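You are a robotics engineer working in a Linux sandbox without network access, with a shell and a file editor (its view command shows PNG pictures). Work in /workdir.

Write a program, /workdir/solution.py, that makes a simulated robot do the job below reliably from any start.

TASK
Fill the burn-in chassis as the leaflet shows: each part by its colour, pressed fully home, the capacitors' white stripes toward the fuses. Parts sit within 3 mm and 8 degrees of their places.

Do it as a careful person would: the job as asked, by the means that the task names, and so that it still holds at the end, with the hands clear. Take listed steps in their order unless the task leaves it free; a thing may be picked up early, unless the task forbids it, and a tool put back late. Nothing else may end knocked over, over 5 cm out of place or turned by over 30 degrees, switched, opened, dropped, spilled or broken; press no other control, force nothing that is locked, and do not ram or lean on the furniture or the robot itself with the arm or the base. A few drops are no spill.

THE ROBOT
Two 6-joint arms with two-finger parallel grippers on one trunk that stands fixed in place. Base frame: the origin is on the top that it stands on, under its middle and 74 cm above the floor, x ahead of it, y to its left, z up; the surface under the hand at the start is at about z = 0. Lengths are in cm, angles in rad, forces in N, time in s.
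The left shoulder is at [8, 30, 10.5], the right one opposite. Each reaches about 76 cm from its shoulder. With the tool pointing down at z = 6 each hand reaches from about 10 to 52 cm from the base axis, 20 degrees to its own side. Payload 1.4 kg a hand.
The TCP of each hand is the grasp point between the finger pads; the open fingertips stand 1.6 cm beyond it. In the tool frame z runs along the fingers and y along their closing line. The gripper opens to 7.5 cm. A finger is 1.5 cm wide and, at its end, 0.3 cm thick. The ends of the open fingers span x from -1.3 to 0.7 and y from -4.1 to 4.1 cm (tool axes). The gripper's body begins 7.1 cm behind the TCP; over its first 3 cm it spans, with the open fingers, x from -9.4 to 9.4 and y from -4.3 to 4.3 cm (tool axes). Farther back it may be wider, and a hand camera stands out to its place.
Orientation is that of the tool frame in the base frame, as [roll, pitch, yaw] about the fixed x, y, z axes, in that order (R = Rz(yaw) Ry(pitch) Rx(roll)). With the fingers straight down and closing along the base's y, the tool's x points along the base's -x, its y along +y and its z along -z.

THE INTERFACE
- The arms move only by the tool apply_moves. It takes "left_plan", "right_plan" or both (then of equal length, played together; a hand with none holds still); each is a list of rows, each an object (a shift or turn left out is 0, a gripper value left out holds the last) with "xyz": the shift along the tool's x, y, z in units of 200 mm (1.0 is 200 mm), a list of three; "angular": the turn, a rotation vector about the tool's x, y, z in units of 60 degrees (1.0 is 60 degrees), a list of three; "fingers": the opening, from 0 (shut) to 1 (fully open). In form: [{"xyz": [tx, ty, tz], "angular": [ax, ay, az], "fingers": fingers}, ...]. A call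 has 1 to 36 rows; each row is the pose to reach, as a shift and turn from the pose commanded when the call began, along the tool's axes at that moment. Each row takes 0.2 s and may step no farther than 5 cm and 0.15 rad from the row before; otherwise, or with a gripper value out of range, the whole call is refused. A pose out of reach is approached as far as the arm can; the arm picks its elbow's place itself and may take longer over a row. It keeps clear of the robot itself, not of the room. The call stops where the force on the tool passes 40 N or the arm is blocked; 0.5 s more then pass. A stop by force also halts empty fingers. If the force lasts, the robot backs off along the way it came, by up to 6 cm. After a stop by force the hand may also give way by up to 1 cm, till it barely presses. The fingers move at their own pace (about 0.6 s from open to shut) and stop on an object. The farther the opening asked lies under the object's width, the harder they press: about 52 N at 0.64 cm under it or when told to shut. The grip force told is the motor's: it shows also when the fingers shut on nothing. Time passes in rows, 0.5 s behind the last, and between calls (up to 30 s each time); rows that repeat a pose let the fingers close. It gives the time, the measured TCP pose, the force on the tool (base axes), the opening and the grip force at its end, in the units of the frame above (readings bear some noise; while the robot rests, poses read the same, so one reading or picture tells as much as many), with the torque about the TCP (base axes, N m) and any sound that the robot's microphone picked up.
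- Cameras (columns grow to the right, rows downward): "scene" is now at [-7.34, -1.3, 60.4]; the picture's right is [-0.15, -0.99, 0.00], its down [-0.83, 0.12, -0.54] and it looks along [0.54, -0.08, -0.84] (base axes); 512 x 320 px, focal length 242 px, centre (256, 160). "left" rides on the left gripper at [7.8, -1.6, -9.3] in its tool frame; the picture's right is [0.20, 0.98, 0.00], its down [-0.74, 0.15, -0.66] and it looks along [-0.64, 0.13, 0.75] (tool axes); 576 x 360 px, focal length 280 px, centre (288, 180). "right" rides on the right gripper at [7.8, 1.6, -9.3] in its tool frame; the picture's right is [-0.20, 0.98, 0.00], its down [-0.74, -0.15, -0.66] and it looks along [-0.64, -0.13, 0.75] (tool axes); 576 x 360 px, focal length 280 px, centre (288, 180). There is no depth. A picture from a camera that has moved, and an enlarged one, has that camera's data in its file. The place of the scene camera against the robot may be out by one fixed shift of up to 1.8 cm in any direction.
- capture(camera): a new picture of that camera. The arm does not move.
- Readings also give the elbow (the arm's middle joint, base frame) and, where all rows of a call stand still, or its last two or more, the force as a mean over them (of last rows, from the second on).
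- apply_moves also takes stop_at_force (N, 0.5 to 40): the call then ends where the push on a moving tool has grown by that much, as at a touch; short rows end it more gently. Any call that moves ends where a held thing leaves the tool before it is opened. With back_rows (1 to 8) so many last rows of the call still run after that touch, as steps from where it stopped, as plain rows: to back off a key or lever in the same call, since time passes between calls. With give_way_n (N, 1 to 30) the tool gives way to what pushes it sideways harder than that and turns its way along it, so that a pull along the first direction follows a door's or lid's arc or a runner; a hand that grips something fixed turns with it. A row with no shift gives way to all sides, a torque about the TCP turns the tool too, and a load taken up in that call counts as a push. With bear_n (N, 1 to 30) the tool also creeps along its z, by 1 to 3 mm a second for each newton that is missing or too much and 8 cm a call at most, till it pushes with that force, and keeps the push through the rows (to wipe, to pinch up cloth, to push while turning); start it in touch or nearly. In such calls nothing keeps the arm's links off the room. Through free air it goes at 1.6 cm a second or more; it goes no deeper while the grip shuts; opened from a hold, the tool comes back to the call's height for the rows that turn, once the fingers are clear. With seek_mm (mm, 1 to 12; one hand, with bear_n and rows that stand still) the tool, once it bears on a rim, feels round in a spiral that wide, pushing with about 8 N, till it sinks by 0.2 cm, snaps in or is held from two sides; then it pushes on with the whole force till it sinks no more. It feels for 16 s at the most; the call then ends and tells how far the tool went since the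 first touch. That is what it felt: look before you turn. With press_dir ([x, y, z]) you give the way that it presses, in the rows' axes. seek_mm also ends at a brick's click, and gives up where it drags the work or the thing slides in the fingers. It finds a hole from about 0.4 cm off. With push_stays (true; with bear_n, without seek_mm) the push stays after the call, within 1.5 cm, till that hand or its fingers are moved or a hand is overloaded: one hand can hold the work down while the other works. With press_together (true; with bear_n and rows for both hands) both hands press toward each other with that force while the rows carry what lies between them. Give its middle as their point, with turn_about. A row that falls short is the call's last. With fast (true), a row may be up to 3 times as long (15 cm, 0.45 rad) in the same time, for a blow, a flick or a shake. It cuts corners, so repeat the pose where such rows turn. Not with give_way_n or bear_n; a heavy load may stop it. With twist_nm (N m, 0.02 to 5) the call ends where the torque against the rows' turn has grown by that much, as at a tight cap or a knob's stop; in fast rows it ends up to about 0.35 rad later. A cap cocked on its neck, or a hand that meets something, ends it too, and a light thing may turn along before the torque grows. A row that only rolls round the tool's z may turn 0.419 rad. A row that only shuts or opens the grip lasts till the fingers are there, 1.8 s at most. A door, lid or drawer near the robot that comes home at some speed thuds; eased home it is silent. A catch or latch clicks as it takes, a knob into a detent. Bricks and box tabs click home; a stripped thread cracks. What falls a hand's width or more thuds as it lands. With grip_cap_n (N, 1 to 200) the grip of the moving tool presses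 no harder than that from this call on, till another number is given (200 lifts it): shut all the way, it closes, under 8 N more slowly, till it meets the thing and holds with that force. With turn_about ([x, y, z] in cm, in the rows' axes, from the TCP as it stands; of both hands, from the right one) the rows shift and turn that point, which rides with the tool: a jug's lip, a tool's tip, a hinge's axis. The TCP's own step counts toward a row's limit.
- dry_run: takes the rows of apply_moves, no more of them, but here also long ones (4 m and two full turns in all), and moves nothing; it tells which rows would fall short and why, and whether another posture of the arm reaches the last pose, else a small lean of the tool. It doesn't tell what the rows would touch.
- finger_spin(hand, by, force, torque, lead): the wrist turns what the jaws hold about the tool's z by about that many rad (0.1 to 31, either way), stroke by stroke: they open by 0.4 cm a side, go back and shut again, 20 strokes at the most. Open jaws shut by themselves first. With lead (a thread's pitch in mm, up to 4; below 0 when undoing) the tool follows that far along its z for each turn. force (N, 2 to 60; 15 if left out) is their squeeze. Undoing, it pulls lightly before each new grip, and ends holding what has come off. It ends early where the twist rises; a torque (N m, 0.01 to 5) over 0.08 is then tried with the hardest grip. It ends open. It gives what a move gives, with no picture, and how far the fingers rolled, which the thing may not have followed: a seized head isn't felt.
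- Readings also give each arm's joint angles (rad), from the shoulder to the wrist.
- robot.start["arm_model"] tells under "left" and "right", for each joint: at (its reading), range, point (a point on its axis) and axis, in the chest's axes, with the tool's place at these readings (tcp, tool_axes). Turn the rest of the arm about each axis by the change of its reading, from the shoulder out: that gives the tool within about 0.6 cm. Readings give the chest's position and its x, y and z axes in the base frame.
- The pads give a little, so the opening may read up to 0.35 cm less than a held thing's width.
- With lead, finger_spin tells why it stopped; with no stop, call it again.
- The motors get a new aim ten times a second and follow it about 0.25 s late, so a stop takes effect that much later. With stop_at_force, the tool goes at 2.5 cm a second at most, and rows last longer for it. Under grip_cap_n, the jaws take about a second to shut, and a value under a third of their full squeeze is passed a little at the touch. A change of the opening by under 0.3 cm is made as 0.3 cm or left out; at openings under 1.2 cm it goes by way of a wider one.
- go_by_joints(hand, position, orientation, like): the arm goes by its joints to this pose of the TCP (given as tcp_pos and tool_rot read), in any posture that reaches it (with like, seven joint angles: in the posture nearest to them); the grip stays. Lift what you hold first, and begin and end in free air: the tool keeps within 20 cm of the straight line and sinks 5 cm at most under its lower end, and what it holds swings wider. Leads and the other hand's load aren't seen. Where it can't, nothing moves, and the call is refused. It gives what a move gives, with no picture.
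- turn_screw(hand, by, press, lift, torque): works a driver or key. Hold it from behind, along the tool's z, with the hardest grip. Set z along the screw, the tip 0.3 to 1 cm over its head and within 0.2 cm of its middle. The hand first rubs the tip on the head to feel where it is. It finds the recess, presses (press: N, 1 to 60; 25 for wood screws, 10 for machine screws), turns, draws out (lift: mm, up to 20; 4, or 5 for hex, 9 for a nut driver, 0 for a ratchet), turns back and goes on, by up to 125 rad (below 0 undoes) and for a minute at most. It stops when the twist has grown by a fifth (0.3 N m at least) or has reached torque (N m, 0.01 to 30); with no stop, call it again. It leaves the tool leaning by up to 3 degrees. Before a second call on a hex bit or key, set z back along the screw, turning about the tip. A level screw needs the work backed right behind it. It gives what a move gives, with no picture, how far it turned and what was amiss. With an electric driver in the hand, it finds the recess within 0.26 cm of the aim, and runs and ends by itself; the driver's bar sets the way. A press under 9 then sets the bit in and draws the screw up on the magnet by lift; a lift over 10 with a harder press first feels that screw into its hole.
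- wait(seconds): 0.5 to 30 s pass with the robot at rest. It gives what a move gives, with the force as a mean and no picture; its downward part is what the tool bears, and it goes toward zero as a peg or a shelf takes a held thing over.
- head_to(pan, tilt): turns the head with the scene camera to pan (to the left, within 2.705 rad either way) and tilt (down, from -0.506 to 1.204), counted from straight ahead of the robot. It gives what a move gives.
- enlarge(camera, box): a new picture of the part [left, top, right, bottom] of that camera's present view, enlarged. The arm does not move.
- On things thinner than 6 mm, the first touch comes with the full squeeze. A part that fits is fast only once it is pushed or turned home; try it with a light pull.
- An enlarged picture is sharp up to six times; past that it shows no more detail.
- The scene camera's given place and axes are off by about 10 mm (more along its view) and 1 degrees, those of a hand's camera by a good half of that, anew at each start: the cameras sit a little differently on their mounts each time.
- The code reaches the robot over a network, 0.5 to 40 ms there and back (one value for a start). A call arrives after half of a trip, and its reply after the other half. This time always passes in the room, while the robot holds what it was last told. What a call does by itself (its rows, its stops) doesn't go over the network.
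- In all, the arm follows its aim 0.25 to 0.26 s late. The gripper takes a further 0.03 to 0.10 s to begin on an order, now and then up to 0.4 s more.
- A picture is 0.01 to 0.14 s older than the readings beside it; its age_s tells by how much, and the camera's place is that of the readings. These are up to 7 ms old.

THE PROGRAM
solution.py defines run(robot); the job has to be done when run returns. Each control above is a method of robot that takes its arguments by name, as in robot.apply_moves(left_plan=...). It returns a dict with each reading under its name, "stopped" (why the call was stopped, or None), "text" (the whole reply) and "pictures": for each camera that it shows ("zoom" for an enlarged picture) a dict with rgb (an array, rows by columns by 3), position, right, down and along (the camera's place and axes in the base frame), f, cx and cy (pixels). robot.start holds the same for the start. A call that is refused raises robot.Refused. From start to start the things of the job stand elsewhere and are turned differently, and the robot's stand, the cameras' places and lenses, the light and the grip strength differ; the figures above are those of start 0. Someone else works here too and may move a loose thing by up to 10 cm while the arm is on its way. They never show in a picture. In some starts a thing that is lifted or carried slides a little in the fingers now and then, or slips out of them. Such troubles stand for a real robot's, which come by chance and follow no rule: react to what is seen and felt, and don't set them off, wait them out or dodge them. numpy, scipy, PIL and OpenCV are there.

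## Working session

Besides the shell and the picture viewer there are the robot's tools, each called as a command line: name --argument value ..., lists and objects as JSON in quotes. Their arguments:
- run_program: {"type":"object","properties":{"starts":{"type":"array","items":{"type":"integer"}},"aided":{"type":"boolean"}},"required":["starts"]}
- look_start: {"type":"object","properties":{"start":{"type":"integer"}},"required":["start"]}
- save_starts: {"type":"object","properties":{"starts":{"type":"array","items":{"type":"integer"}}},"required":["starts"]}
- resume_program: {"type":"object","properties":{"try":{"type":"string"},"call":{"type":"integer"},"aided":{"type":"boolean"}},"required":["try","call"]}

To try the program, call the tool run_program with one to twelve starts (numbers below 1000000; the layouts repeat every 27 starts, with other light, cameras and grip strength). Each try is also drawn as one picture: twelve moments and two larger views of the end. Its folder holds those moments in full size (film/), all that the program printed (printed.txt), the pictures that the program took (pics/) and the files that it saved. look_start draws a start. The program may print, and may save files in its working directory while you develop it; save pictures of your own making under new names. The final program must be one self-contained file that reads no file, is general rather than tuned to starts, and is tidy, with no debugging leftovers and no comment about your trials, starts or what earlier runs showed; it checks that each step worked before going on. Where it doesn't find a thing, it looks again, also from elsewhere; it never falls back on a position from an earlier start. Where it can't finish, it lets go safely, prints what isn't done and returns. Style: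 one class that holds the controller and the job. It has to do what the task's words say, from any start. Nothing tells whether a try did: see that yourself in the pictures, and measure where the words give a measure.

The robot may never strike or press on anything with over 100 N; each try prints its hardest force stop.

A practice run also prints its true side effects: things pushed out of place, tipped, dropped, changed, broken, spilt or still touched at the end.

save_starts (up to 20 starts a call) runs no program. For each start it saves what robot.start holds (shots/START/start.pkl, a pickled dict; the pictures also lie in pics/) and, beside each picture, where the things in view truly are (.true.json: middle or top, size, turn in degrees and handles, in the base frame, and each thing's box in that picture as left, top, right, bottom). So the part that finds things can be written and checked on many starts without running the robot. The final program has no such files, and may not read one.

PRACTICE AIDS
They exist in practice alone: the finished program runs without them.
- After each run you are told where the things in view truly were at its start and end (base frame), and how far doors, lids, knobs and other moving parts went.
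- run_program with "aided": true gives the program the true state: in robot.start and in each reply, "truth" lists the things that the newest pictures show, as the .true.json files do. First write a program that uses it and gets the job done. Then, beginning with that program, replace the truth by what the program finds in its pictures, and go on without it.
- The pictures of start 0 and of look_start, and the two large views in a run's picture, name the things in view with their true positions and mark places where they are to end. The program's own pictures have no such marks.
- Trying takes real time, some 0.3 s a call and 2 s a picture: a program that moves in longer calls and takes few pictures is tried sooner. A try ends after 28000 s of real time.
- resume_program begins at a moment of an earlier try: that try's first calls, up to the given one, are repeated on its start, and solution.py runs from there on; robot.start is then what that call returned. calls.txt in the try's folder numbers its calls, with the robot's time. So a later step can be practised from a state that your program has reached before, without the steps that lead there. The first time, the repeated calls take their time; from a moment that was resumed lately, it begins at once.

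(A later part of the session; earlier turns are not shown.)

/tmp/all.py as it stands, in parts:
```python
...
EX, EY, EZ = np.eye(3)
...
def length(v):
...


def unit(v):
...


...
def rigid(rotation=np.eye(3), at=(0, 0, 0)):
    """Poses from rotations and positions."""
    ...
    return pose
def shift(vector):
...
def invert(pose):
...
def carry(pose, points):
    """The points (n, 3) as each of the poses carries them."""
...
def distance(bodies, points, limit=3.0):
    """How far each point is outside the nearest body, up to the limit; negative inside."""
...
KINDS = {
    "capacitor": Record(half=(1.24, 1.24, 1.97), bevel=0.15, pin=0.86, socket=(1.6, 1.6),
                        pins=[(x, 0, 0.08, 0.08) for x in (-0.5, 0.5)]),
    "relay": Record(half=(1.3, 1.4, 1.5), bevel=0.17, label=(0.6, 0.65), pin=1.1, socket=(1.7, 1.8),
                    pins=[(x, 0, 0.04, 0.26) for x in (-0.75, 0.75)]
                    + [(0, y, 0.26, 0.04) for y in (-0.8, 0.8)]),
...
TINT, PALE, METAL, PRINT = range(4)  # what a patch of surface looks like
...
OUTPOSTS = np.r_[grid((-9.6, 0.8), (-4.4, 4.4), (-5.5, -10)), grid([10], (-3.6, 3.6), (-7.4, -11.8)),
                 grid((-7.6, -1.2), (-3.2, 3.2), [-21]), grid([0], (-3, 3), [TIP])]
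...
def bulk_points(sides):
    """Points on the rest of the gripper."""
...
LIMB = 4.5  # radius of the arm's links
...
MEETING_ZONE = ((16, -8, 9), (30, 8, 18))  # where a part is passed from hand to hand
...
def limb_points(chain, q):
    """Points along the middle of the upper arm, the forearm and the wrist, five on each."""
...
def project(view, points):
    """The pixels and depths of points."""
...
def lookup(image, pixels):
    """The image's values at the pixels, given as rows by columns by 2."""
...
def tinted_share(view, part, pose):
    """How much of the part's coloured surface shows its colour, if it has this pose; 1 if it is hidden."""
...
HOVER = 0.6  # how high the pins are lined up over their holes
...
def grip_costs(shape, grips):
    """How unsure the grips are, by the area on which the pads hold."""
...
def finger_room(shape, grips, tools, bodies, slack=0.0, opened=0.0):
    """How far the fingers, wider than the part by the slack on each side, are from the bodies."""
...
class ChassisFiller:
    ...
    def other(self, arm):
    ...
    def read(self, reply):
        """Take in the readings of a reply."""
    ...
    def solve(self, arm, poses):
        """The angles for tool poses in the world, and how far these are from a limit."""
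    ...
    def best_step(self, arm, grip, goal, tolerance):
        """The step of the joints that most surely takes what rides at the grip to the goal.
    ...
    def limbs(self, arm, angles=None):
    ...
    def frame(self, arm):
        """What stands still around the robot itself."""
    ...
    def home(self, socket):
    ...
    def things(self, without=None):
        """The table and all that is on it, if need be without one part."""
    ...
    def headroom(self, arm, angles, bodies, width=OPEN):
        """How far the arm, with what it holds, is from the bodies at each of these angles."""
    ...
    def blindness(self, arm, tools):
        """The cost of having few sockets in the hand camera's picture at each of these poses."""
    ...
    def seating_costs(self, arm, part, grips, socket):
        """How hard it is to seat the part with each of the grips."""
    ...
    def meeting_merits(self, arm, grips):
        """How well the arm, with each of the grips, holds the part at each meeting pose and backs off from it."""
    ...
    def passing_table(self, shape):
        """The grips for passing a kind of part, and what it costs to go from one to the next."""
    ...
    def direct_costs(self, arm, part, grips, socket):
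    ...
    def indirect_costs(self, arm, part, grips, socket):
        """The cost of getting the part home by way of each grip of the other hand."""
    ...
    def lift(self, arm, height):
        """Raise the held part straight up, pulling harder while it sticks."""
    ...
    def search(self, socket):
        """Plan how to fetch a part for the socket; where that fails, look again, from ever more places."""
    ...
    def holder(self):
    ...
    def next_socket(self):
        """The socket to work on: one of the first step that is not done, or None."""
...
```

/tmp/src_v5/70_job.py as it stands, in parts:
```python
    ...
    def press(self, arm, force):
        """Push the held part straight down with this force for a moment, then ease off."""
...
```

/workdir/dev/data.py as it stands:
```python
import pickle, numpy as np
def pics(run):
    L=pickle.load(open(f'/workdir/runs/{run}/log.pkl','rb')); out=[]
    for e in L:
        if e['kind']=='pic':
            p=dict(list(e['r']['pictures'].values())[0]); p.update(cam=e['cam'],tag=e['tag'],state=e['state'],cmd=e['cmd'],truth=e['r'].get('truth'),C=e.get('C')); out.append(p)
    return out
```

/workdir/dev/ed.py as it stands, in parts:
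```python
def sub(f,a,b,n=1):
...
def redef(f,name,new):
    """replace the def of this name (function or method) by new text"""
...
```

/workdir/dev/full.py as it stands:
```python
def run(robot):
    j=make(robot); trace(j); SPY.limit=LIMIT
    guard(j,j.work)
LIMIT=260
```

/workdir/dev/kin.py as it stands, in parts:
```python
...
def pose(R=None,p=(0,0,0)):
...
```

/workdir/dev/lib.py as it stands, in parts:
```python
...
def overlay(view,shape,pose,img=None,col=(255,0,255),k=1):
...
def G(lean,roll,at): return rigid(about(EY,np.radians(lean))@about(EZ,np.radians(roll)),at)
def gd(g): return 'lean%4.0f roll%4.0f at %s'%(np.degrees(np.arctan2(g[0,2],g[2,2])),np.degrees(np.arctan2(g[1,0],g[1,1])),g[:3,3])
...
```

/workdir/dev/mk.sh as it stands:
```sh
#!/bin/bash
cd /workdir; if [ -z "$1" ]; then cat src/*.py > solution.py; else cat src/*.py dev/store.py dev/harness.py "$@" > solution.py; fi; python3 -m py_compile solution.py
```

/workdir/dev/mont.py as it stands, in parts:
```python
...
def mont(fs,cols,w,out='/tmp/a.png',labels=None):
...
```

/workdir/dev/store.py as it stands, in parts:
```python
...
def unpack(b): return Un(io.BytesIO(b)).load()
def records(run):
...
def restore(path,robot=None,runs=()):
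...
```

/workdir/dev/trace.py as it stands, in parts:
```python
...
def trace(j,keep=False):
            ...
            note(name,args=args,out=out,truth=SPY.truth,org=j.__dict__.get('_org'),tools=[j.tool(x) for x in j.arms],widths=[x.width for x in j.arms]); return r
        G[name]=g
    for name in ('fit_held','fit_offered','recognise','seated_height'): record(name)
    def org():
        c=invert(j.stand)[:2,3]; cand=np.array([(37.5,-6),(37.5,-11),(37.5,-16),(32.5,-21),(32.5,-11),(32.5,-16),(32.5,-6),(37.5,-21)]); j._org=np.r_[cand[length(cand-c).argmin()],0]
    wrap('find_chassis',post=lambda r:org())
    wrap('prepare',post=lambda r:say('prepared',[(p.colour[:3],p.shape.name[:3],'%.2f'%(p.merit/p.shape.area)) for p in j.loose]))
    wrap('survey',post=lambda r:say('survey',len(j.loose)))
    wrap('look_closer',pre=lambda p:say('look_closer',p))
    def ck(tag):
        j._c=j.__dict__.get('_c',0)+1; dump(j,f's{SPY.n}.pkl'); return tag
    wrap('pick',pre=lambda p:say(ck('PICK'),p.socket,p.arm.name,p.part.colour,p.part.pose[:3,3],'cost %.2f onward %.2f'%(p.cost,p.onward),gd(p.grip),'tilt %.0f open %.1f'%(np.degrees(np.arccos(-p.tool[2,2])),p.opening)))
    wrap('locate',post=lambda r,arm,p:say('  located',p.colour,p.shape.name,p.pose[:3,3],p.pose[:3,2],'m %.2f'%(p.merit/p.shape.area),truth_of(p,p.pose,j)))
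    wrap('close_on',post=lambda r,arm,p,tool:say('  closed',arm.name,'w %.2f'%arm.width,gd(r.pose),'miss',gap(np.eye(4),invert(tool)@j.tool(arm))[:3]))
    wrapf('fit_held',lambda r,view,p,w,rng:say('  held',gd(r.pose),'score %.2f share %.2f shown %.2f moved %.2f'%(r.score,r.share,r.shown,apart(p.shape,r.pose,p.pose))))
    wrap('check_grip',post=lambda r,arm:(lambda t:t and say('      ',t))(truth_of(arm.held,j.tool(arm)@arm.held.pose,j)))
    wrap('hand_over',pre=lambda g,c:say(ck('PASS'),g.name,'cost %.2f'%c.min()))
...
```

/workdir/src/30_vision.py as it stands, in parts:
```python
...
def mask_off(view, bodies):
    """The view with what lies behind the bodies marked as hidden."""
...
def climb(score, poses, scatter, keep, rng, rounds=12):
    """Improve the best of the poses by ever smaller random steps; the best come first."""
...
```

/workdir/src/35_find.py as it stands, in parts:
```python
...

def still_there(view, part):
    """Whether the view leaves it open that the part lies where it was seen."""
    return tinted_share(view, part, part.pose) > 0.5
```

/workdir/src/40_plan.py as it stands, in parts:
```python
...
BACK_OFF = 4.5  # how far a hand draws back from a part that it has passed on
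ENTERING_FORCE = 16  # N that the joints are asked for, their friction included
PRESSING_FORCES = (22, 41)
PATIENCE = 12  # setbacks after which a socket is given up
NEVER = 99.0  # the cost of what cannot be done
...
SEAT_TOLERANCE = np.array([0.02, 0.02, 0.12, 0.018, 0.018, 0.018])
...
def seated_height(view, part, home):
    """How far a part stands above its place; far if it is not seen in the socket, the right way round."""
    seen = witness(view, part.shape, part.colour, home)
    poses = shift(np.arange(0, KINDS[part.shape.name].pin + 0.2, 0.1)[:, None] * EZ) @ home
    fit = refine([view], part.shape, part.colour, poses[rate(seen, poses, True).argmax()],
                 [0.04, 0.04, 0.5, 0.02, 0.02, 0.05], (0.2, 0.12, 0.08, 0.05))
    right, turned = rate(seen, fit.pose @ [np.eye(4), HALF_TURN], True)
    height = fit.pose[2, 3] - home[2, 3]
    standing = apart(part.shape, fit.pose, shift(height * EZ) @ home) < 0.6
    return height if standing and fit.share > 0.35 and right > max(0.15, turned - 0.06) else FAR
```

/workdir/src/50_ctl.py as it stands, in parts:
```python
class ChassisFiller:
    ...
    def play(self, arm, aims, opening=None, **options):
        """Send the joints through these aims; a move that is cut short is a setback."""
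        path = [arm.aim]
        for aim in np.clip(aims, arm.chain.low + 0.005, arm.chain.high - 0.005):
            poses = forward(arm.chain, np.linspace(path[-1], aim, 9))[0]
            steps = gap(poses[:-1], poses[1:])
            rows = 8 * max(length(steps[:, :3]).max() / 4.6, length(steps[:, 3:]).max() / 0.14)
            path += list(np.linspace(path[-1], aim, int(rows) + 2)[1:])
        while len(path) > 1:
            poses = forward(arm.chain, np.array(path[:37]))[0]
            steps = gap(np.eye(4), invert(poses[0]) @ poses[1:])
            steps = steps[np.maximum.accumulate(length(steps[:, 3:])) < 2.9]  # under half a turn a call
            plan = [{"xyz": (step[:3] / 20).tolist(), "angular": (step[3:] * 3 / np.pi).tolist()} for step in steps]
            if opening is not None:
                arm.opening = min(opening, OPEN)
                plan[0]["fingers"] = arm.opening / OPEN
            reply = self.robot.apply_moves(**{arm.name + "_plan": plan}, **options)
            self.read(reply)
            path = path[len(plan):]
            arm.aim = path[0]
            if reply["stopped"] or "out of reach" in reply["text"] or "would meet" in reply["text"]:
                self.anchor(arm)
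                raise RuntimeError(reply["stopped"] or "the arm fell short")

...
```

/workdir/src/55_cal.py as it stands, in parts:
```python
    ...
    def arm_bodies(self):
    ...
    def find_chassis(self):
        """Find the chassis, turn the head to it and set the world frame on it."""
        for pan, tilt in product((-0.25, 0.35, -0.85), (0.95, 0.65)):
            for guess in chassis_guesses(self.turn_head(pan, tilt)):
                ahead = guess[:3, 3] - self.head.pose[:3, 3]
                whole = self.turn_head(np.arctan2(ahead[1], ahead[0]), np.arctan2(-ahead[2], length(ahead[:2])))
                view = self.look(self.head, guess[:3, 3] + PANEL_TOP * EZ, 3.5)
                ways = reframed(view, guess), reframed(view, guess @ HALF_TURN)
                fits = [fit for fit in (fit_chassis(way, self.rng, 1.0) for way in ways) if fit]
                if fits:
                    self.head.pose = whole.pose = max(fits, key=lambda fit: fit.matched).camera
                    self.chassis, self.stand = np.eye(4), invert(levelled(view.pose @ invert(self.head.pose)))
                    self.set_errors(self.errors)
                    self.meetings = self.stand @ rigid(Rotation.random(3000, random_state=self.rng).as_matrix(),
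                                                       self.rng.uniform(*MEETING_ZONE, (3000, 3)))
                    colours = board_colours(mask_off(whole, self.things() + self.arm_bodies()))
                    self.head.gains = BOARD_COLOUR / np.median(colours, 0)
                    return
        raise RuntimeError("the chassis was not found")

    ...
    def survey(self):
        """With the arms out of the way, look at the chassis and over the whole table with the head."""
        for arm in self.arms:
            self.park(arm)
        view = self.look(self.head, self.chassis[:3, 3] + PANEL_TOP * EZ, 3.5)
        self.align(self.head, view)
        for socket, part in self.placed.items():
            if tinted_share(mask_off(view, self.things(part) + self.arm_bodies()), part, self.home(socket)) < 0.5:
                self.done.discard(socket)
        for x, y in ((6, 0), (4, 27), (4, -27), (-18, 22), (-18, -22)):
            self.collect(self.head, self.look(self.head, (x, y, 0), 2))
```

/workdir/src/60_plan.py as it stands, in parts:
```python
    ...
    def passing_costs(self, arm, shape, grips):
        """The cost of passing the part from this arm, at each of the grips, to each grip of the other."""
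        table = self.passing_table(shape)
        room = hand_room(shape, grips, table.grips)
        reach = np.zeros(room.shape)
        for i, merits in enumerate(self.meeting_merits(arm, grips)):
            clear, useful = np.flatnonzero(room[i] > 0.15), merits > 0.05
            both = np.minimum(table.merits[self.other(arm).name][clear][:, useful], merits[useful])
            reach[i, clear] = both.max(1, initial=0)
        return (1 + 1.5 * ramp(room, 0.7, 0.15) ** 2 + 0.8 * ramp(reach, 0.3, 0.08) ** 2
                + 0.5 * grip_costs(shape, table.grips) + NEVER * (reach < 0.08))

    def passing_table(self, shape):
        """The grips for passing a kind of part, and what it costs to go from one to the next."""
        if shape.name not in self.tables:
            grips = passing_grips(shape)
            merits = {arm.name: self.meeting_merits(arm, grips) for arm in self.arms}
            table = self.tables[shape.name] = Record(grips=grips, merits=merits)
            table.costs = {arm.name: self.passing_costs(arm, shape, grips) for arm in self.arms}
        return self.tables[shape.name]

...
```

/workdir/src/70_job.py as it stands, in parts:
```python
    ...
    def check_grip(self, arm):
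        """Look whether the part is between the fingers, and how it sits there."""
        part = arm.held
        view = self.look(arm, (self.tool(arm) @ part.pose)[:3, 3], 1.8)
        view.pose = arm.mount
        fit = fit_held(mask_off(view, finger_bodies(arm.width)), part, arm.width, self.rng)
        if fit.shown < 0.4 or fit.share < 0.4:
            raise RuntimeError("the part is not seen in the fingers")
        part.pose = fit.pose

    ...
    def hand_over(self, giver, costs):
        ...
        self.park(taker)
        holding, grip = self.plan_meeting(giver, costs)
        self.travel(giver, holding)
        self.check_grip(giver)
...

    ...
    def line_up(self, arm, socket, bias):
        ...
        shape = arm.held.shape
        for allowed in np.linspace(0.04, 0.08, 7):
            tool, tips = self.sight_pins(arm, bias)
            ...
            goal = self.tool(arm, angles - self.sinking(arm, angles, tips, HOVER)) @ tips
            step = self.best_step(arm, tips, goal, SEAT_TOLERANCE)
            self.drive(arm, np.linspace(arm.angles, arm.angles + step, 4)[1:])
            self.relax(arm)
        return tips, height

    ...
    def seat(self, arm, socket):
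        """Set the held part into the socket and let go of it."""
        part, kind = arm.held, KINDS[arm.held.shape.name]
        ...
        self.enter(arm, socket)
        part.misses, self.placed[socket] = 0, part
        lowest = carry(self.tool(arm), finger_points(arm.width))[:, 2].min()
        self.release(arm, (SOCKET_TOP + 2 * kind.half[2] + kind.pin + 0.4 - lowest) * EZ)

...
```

resume_program --try "029_start16" --call 101 --aided true

```text
start 16: the program crashed; ended at 204 s after 44 calls; force stops 0; side effects: none; picture: runs/030_start16/film.png
truly, at the start (base frame, cm): blue plug-in capacitor middle [45.9, -5.0, 2.0], turned 90.0 degrees; brown plug-in capacitor middle [45.8, 4.0, 2.0], turned -108.0 degrees; brown plug-in capacitor middle [41.5, -40.0, 4.2], turned 0.0 degrees; blue plug-in capacitor middle [38.9, -55.7, 2.1], turned 73.0 degrees; orange plug-in relay middle [30.4, 0.2, 2.6], turned -78.0 degrees; orange plug-in relay middle [37.0, 13.5, 2.1], turned 158.0 degrees; orange plug-in relay middle [44.7, -23.8, 2.1], turned 11.0 degrees; red shorting link middle [38.3, -46.4, 1.4], turned -5.0 degrees; red shorting link middle [25.5, -46.5, 3.1], turned -90.0 degrees; yellow blade fuse middle [25.5, -40.0, 3.1], turned -90.0 degrees; blue blade fuse middle [25.7, -5.3, 3.1], turned 98.0 degrees; yellow blade fuse middle [25.5, 4.5, 3.1], turned -90.0 degrees; blue blade fuse middle [16.6, -1.0, 1.3], turned -163.0 degrees
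truly, at the end (base frame, cm): blue plug-in capacitor middle [37.7, -10.2, 5.8], turned -90.0 degrees; brown plug-in capacitor middle [45.8, 4.0, 2.0], turned -108.0 degrees; blue plug-in capacitor middle [38.9, -55.7, 2.1], turned 73.0 degrees; orange plug-in relay middle [30.4, 0.2, 2.6], turned -78.0 degrees; orange plug-in relay middle [37.0, 13.5, 2.1], turned 158.0 degrees; orange plug-in relay middle [44.7, -23.8, 2.1], turned 11.0 degrees; red shorting link middle [38.3, -46.4, 1.4], turned -5.0 degrees; red shorting link middle [25.5, -46.5, 3.1], turned -90.0 degrees; blue blade fuse middle [25.7, -5.2, 3.0], turned 97.0 degrees; yellow blade fuse middle [25.5, 4.5, 3.1], turned -90.0 degrees; blue blade fuse middle [16.6, -1.0, 1.3], turned -163.0 degrees; burn-in chassis middle [32.5, -21.0, 2.5], turned -90.0 degrees; burn-in kit board middle [31.5, -21.0, 1.3], turned -90.0 degrees; burn-in leaflet middle [58.5, -28.0, 13.3], turned -90.0 degrees
Traceback (most recent call last):
  File "solution.py", line 2362, in run
    guard(j,go)
    ~~~~~^^^^^^
  File "solution.py", line 2266, in guard
    say('cpu %.0f'%time.process_time()); dump(j,'end.pkl')
                                         ~~~~^^^^^^^^^^^^^
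  File "solution.py", line 2260, in dump
    def dump(j,name): open(name,'wb').write(pack({k:v for k,v in j.__dict__.items() if k!='robot'}|{'_n':SPY.n,'tables':{}}))
                                            ~~~~^^^^^^^^^^^^^^^^^^^^^^^^^^^^^^^^^^^^^^^^^^^^^^^^^^^^^^^^^^^^^^^^^^^^^^^^^^^^
  File "solution.py", line 2225, in pack
    def pack(o): b=io.BytesIO(); Pk(b,4).dump(o); return b.getvalue()
                                 ~~~~~~~~~~~~^^^
AttributeError: Can't get local object 'run.<locals>.enter'
```

```bash
cd /workdir; cut -c1-200 runs/030*/out.txt
```

```text
[ 128  181.9] lined kin [-0.03 -0.26 14.7  -0.42 -0.03 -1.65] F [ 1.   0.4 -0.2] [37.8, -10.1, 7.3] -92.0 1 [4.8, 9.7]
[ 129  183.6] sunk kin [-0.54 -0.92  8.91 -0.9   0.75 -1.7 ] F [-5.9 -3.1  1.1] [37.7, -10.2, 6.7] -92.0 1 [4.2, 9.1]
[ 130  184.7] sunk kin [-0.74 -0.72  8.9  -0.9   0.75 -1.7 ] F [-4.8 -2.2  1.3] [37.7, -10.2, 6.7] -92.0 1 [4.2, 9.1]
[ 131  185.9] sunk kin [-0.48 -1.12  8.9  -0.9   0.87 -1.7 ] F [-5.7 -2.6  0.4] [37.7, -10.2, 6.7] -92.0 1 [4.2, 9.1]
[ 132  187.0] sunk kin [-0.54 -0.82  8.9  -0.9   0.75 -1.7 ] F [-3.5 -2.1  2.1] [37.7, -10.2, 6.7] -92.0 1 [4.2, 9.1]
[ 133  188.5] 6 kin [ 0.   -1.46  8.02 -1.02  0.64 -1.76] F [2.2 2.2 4.8] [37.7, -10.2, 6.6] -92.0 1 [4.2, 9.0]
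[ 134  190.0] 9 kin [ 0.11 -1.81  6.63 -1.14  0.64 -1.76] F [1.4 1.2 8.1] [37.7, -10.2, 6.5] -92.0 1 [4.0, 8.9]
[ 135  191.6] 12 kin [ 0.07 -1.81  6.13 -1.14  0.76 -1.7 ] F [ 1.9  1.6 10.4] [37.7, -10.2, 6.5] -92.0 1 [4.0, 8.9]
[ 136  193.1] 15 kin [-0.16 -1.73  5.33 -1.2   0.87 -1.59] F [-2.8 -1.9 10.7] [37.7, -10.2, 6.4] -92.0 1 [4.0, 8.9]
[ 137  194.6] 18 kin [-0.4  -1.07  2.93 -1.31  1.04 -1.36] F [-1.6 -1.  13.5] [37.7, -10.1, 6.2] -92.0 1 [3.8, 8.7]
[ 138  196.1] 21 kin [-0.21 -1.41  2.44 -1.43  1.1  -1.24] F [-2.9 -1.5 16.8] [37.7, -10.1, 6.2] -92.0 1 [3.8, 8.7]
[ 139  197.7] 24 kin [-0.46 -1.48 -1.35 -1.61  1.33 -0.95] F [ 1.2  1.4 19.1] [37.7, -10.1, 5.9] -91.0 2 [3.4, 8.3]
[ 140  199.2] 28 kin [-1.17 -2.16 -2.94 -1.84  1.68 -0.89] F [-0.3 -0.1 24.2] [37.7, -10.1, 5.8] -91.0 2 [3.4, 8.3]
[ 141  200.7] 32 kin [-2.   -2.46 -6.23 -2.12  2.13 -0.71] F [-0.8 -0.6 26.1] [37.7, -10.1, 5.8] -91.0 2 [3.4, 8.3]
[ 142  202.2] 36 kin [-2.27 -2.4  -7.62 -2.24  2.36 -0.76] F [ 1.1  0.5 31.2] [37.7, -10.2, 5.8] -91.0 2 [3.4, 8.3]
[ 143  203.1] relaxed kin [-0.77 -0.58  0.53 -1.33  1.33 -0.67] F [ 0.  -0.8  3.3] [37.7, -10.2, 5.8] -91.0 2 [3.4, 8.3]
[ 144  204.1] open kin [-1.21 -0.58  0.63 -1.33  1.45 -0.67] F [-3.  -1.9  0.8] [37.7, -10.2, 5.8] -90.0 1 [3.4, 8.3]
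[ 145  204.1] cpu 1
```

```bash
cd /workdir
python3 - <<'EOF'
exec(open('/workdir/dev/lib.py').read())
ims=[];L=[]
for r,ns in (('029_start16',(234,236,239)),('029_start0',(166,168,228))):
    for kind,n,b in records(r):
        if kind=='fit_held' and n in ns:
            d=unpack(b); v,p,w=d['args']; im=overlay(v,p.shape,d['out']); ims.append(im); L.append(str(n))
            sk=p.shape.fine[p.shape.fine[:,7]==TINT]; P=carry(d['out'],sk[:,:3]); N=sk[:,3:6]@d['out'][:3,:3].T; f=np.sum(unit(v.pose[:3,3]-P)*N,1); uv,z=project(v,P[f>.3]); ok=z<lookup(v.depth,uv[None])[0]
            h=lookup(v.hsv,uv[ok][None])[0]; h[:,0]=(h[:,0]+180)%360-180; print(n,v.gains,np.percentile(h,[10,50,90],0).T.ravel())
mont(ims,3,400,labels=L)
EOF
```

```text
Traceback (most recent call last):
  File "<stdin>", line 6, in <module>
ValueError: too many values to unpack (expected 3)
```

View /tmp/a.png

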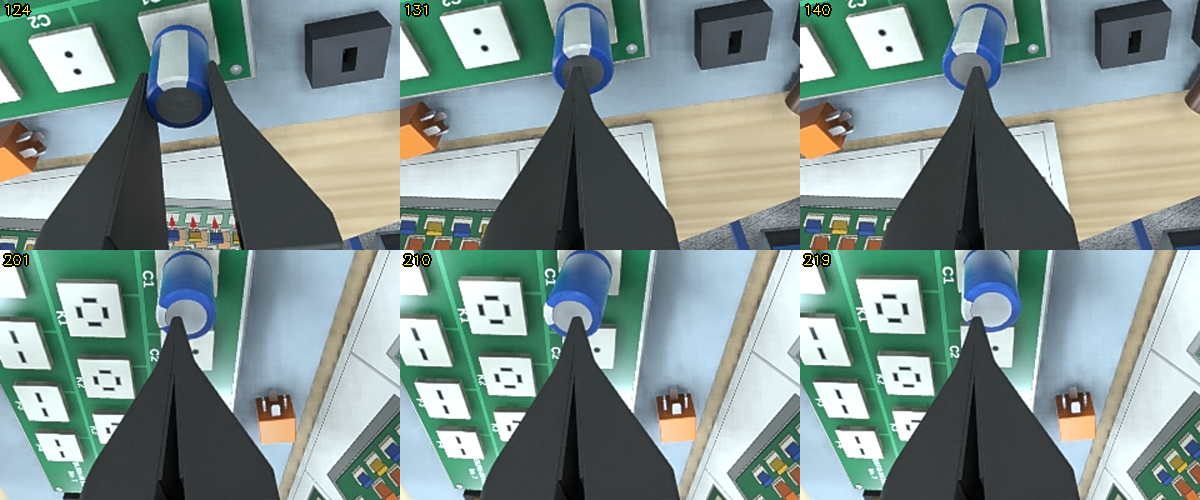

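```bash
cd /workdir; cat > dev/t21.py <<'EOF'
exec(open('/workdir/dev/lib.py').read())
ims=[];L=[]
for r,ns in eval(sys.argv[1]):
    for kind,n,b in records(r):
        if kind=='fit_held' and n in ns:
            d=unpack(b); v,p,w=unpack(d['args']); im=overlay(v,p.shape,d['out']); ims.append(im); L.append(str(n))
            sk=p.shape.fine[p.shape.fine[:,7]==TINT]; P=carry(d['out'],sk[:,:3]); N=sk[:,3:6]@d['out'][:3,:3].T; f=np.sum(unit(v.pose[:3,3]-P)*N,1); uv,z=project(v,P[f>.3]); ok=z<lookup(v.depth,uv[None])[0]
            h=lookup(v.hsv,uv[ok][None])[0]; h[:,0]=(h[:,0]+180)%360-180; print(n,v.gains,np.percentile(h,[10,50,90],0).T.ravel(),'%.2f'%tinted_share(v,p,d['out']))
mont(ims,3,400,labels=L)
EOF
python3 dev/t21.py "(('029_start16',(234,236,239)),('029_start0',(166,168,228)))"
```

```text
234 [1.05 1.   0.98] [-38.94  28.71  53.72   0.06   0.3    0.41   0.12   0.2    0.5 ] 0.36
236 [1.05 1.   0.98] [18.09 25.7  59.04  0.05  0.31  0.44  0.16  0.28  0.55] 0.62
239 [1.05 1.   0.98] [-142.76   27.64   58.08    0.04    0.28    0.41    0.13    0.21    0.6 ] 0.36
166 [0.96 1.   1.04] [21.16 31.89 93.51  0.1   0.29  0.43  0.16  0.23  0.31] 0.39
168 [0.96 1.   1.04] [11.47 22.4  28.69  0.11  0.35  0.47  0.18  0.33  0.46] 0.76
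228 [0.92 1.   1.07] [11.01 18.56 31.35  0.09  0.61  0.79  0.03  0.06  0.23] 0.39
```

View /tmp/a.png

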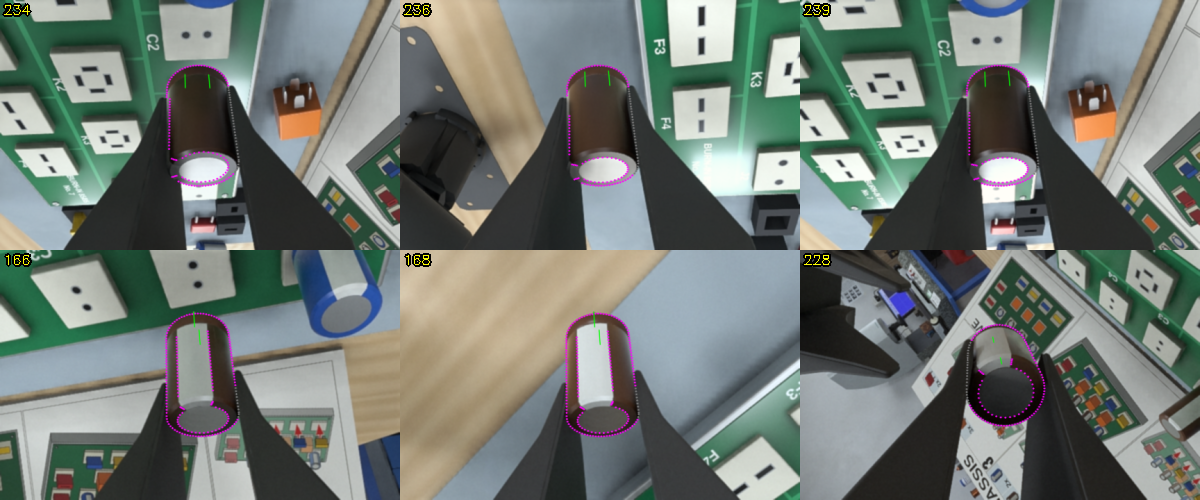

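```bash
cd /workdir; python3 - <<'EOF'
exec(open('/workdir/dev/lib.py').read())
j=restore('029_start0/s231.pkl'); arm=j.holder(); part=arm.held; socket='C3'
for g in (part.pose,G(-18,-30,[-.61,0,1.77])):
    grips=g[None]; shape=part.shape; tools=j.home(socket)@invert(grips); lift=shift((KINDS[shape.name].pin+HOVER+.3)*EZ)
    bodies=j.things(part)
    print(j.solve(arm,tools),j.solve(arm,lift@tools),finger_room(shape,grips,tools,bodies,opened=.35),distance(bodies,carry(tools,bulk_points([arm.side]))).min(-1),np.arccos(np.sum(unit(grips[:,:3,3]-arm.mount[:3,3])*grips[:,:3,2],1)),j.blindness(arm,lift@tools),grip_costs(shape,grips),j.seating_costs(arm,part,grips,socket))
EOF
```

```text
(array([[-0.76,  0.81, -1.1 ,  0.49,  0.04, -0.14]]), array([-1.])) (array([[-0.76,  0.78, -1.1 ,  0.51,  0.04, -0.14]]), array([-1.])) [1.5] [3.] [0.38] [0.] [0.08] [99.]
(array([[-0.75,  0.82, -1.1 ,  0.52,  0.06, -0.17]]), array([-1.])) (array([[-0.75,  0.79, -1.1 ,  0.54,  0.06, -0.17]]), array([-1.])) [1.5] [3.] [0.35] [0.] [0.13] [99.]
```

```bash
cd /workdir; cat > dev/t22.py <<'EOF'
exec(open('/workdir/dev/lib.py').read())
j=restore(sys.argv[1]); giver=j.holder(); part=giver.held; socket=j.next_socket(); taker=j.other(giver); self=j
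t0=time.time(); costs=j.indirect_costs(giver,part,part.pose[None],socket)[0]; print('t',time.time()-t0,socket,giver.name,gd(part.pose),'direct',j.direct_costs(giver,part,part.pose[None],socket).ravel())
table=j.passing_table(part.shape); own=j.meeting_merits(giver,part.pose[None])[0]; bodies=j.things()+j.frame(giver)
for i in np.argsort(costs)[:8]:
    merits=np.minimum(own,table.merits[taker.name][i]); meetings=j.meetings[merits>.06]
    holding=j.solve(giver,meetings@invert(part.pose))[0]; R=[]
    for k in range(len(meetings)):
        tool=meetings[k]@invert(table.grips[i]); taking,m=j.solve(taker,np.array([tool,tool@shift(-7*EZ)]))
        R.append((merits[merits>.06][k],m.min(),j.headroom(giver,holding[k:k+1],bodies+j.limbs(taker,taking[0]),4)[0],j.headroom(taker,taking,bodies+j.limbs(giver,holding[k]),4).min()))
    R=np.array(R); print('%.2f'%costs[i],gd(table.grips[i]),len(R),(R[:,1:]>(.03,2,2)).sum(0),(R[:,1:]>(.03,2,2)).all(1).sum(),R[np.argsort(-R[:,0])[:2]].ravel())
EOF
python3 dev/t22.py 029_start0/s212.pkl
```

```text
t 3.038005828857422 C3 right lean-103 roll-121 at [1.12 0.03 1.71] direct [99.]
1.79 lean  18 roll -60 at [0.61 0.   1.77] 4 [3 4 0] 0 [ 0.2   0.49  4.26 -6.12  0.11  0.56  5.17 -0.48]
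1.79 lean  18 roll -30 at [0.61 0.   1.77] 4 [4 4 0] 0 [ 0.2   0.41  4.26 -4.42  0.11  0.38  5.17  0.21]
2.06 lean  18 roll -30 at [0.61 0.   2.32] 4 [4 4 0] 0 [ 0.2   0.39  4.26 -4.68  0.11  0.36  5.17 -0.08]
2.11 lean  18 roll -60 at [0.61 0.   2.32] 5 [4 5 0] 0 [ 0.2   0.49  4.26 -6.45  0.11  0.53  5.17 -0.64]
2.81 lean  36 roll   0 at [1.16 0.   2.04] 2 [1 1 1] 0 [ 0.17  0.03  6.   -1.71  0.12 -0.07 -0.73  5.11]
2.96 lean  36 roll   0 at [1.16 0.   1.49] 2 [1 1 1] 0 [ 0.19  0.05  6.   -1.2   0.15 -0.04 -0.73  5.34]
3.13 lean  36 roll -60 at [1.16 0.   2.04] 2 [2 2 0] 0 [ 0.11  0.33  5.17 -1.04  0.08  0.39  4.35 -4.86]
3.32 lean  36 roll -30 at [1.16 0.   2.04] 1 [1 1 0] 0 [ 0.08  0.17  4.35 -0.47]
```

```bash
cd /workdir; cat > /tmp/edit3.py <<'EOF'
exec(open('/workdir/dev/ed.py').read())
P='src/60_plan.py'; J='src/70_job.py'
redef(P,'meeting_merits','''
    def meeting_merits(self, arm, grip, meetings):
        """How well the arm, with this grip, holds the part at each of the poses and backs off from it."""
        tools = meetings @ invert(grip)
        angles, margins = self.solve(arm, tools)
        fine = (margins > 0) & (carry(tools, OUTPOSTS)[..., 2].min(-1) > 7.5)
        merits = np.full(len(tools), -1, np.float32)
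        if fine.any():
            backed = self.solve(arm, tools[fine] @ shift(-BACK_OFF * EZ))[1]
            merits[fine] = np.min([margins[fine], backed + 0.05, 1.45 - angles[fine, 2]], 0).clip(max=0.3)
        return merits
''')
sub(P,'''        for i, merits in enumerate(self.meeting_merits(arm, grips)):
''','''        for i, grip in enumerate(grips):
            merits = self.meeting_merits(arm, grip, self.meetings)
''')
sub(P,'''            merits = {arm.name: self.meeting_merits(arm, grips) for arm in self.arms}
''','''            merits = {arm.name: np.array([self.meeting_merits(arm, grip, self.meetings) for grip in grips])
                      for arm in self.arms}
''')
redef(P,'plan_meeting','''
    def arms_apart(self, arm, angles, others):
        """How far each arm's links stay from the other arm, at each pair of this arm's angles and the other's."""
        limbs, hands = [], []
        for each, q in ((arm, angles), (self.other(arm), others)):
            limbs.append(carry(each.base, limb_points(each.chain, q + each.offsets).reshape(len(q), -1, 3)))
            hands.append(carry(self.tool(each, q), OUTPOSTS))
        pairs = (limbs[0], limbs[1], 2 * LIMB), (limbs[0], hands[1], LIMB), (limbs[1], hands[0], LIMB)
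        return np.min([length(a[:, None] - b[:, :, None]).min((1, 2)) - radius for a, b, radius in pairs], 0)

    def plan_meeting(self, giver, costs):
        """Where the hands meet for the cheapest pass: the giver's angles and the taker's grip."""
        taker, part = self.other(giver), giver.held
        table, bodies = self.passing_table(part.shape), self.things() + self.frame(giver)
        own = self.meeting_merits(giver, part.pose, self.meetings)

        def score(meetings):
            holding = self.solve(giver, meetings @ invert(part.pose))[0]
            room = [self.headroom(giver, holding, bodies, 4)]
            for back in (0, 7):
                taking = self.solve(taker, meetings @ invert(grip) @ shift(-back * EZ))[0]
                room += [self.headroom(taker, taking, bodies, 4), self.arms_apart(giver, holding, taking) - 0.7]
            merits = np.min([self.meeting_merits(giver, part.pose, meetings), self.meeting_merits(taker, grip, meetings),
                             0.06 * (np.min(room, 0) - 1)], 0)
            return merits + (merits > 0.06) * (1 - 0.01 * meetings[:, 2, 3] - 0.02 * length(holding - giver.angles))

        for i in np.argsort(costs)[:min(np.sum(costs < NEVER), 12)]:
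            grip, merits = table.grips[i], np.minimum(own, table.merits[taker.name][i])
            seeds = self.meetings[np.argsort(-merits)[:min(np.sum(merits > 0), 100)]]
            best = climb(score, seeds, np.repeat((3, 0.25), 3), 6, self.rng)[:1]
            if score(best)[0] > 0.06:
                return self.solve(giver, best[0] @ invert(part.pose))[0], grip
        raise RuntimeError("the hands cannot meet")
''')
sub('src/55_cal.py','''                    self.meetings = self.stand @ rigid(Rotation.random(3000, random_state=self.rng).as_matrix(),
                                                       self.rng.uniform(*MEETING_ZONE, (3000, 3)))
''','''                    self.meetings = self.stand @ rigid(Rotation.random(6000, random_state=self.rng).as_matrix(),
                                                       self.rng.uniform(*MEETING_ZONE, (6000, 3)))
''')
sub(J,'if fit.shown < 0.4 or fit.share < 0.4:','if fit.shown < 0.2 or fit.share < 0.45:')
sub('src/40_plan.py','right > max(0.15, turned - 0.06)','right > max(-0.1, turned - 0.06)')
sub('src/35_find.py' if 'def still_there' in open('/workdir/src/35_find.py').read() else 'src/30_vision.py','part, part.pose) > 0.5','part, part.pose) > 0.35')
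sub('src/55_cal.py','''            if tinted_share(mask_off(view, self.things(part) + self.arm_bodies()), part, self.home(socket)) < 0.5:
''','''            part.pose = self.home(socket)
            if not still_there(mask_off(view, self.things(part) + self.arm_bodies()), part):
''')
sub(J,'for allowed in np.linspace(0.04, 0.08, 7):','for allowed in np.linspace(0.05, 0.12, 7):')
sub(J,'''            step = self.best_step(arm, tips, goal, SEAT_TOLERANCE)
''','''            step = self.best_step(arm, tips, goal, SEAT_TOLERANCE)
            if abs(step).max() < 0.002:
                break
''')
sub(J,'''        part.misses, self.placed[socket] = 0, part
''','''        self.press(arm, carry(part.pose, part.shape.tips).mean(0), *SEATING_FORCES)
        part.misses, self.placed[socket] = 0, part
''')
sub(J,'"""Set the held part into the socket and let go of it."""','"""Push the held part into the socket and let go of it."""')
sub('src/40_plan.py','''ENTERING_FORCE = 16  # N that the joints are asked for, their friction included
PRESSING_FORCES = (22, 41)
''','''# The forces that the joints are asked for, their friction included: to get the pins into their
# holes, to push the part in while it is held, and to press on its top.
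ENTERING_FORCE = 16
SEATING_FORCES = (21, 27, 33)
PRESSING_FORCES = (22, 38)
''')
sub('dev/t22.py',"table=j.passing_table","t0=time.time(); h,g=j.plan_meeting(giver,costs); print(h,gd(g),(j.tool(giver,h)@part.pose)[:3,3],time.time()-t0); sys.exit()\ntable=j.passing_table")
EOF
python3 /tmp/edit3.py; for s in 029_start0/s212 029_start0/s85 029_start0/s145 029_start16/s85; do python3 dev/t22.py $s.pkl; done
```

```text
t 3.132734537124634 C3 right lean-103 roll-121 at [1.12 0.03 1.71] direct [99.]
[ 0.23 -0.55  0.85 -0.37 -0.64  1.76] lean  18 roll -60 at [0.61 0.   1.77] [-9.95 -2.92 13.01] 0.2289721965789795
t 3.1662092208862305 C1 right lean -91 roll -63 at [0.88 0.01 0.73] direct [99.]
[ 0.38 -0.17  0.43 -0.33 -0.45  1.73] lean   0 roll-150 at [0.   0.   1.87] [-2.76  1.13 11.17] 0.23918771743774414
t 3.2091829776763916 C2 left lean -90 roll -88 at [ 0.73 -0.02  0.83] direct [99.]
[-0.45 -0.38  0.63 -0.3   0.56 -1.51] lean  18 roll   0 at [0.61 0.   1.77] [-11.04  11.7   12.02] 0.2326831817626953
t 3.1497061252593994 C1 left lean 118 roll  94 at [-0.66 -0.02  1.28] direct [99.]
[-0.51 -0.44  0.65 -0.53  0.97  0.89] lean   0 roll   0 at [0.   0.   1.87] [-6.69 24.15 13.14] 0.23456311225891113
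```

```bash
cd /workdir; cat > dev/sm.py <<'EOF'
# summary of traced runs: python3 dev/sm.py 031 [-v]
import sys,glob,re,collections
for d in sorted(glob.glob(f'/workdir/runs/{sys.argv[1]}*'),key=lambda d:int(d.split('start')[1])):
    L=open(d+'/out.txt').read().split('\n'); c=collections.Counter(w for l in L for w in ('PICK','PASS','SEAT','PRESS','DONE','PUT','look_closer') if '] '+w in l)
    print('==',d.split('/')[-1],dict(c),L[-2][:40])
    for l in L:
        n=l[1:5].strip(); t=' '.join(l[14:].split())
        m=re.search(r'DONE \w+ err \[(.*)\]',l)
        if '**' in l or '!!' in l or 'HALT' in l or not l.startswith('[') and l or (m and max(abs(float(x)) for x in m.group(1).split()[2:])>.11): print('  ',n,t.replace('** Setback: ','').replace('apply_moves ','')[:110])
EOF
sed -i 's/^LIMIT=.*/LIMIT=1300/' dev/full.py; dev/mk.sh dev/trace.py dev/full.py
```

```text
(no output)
```

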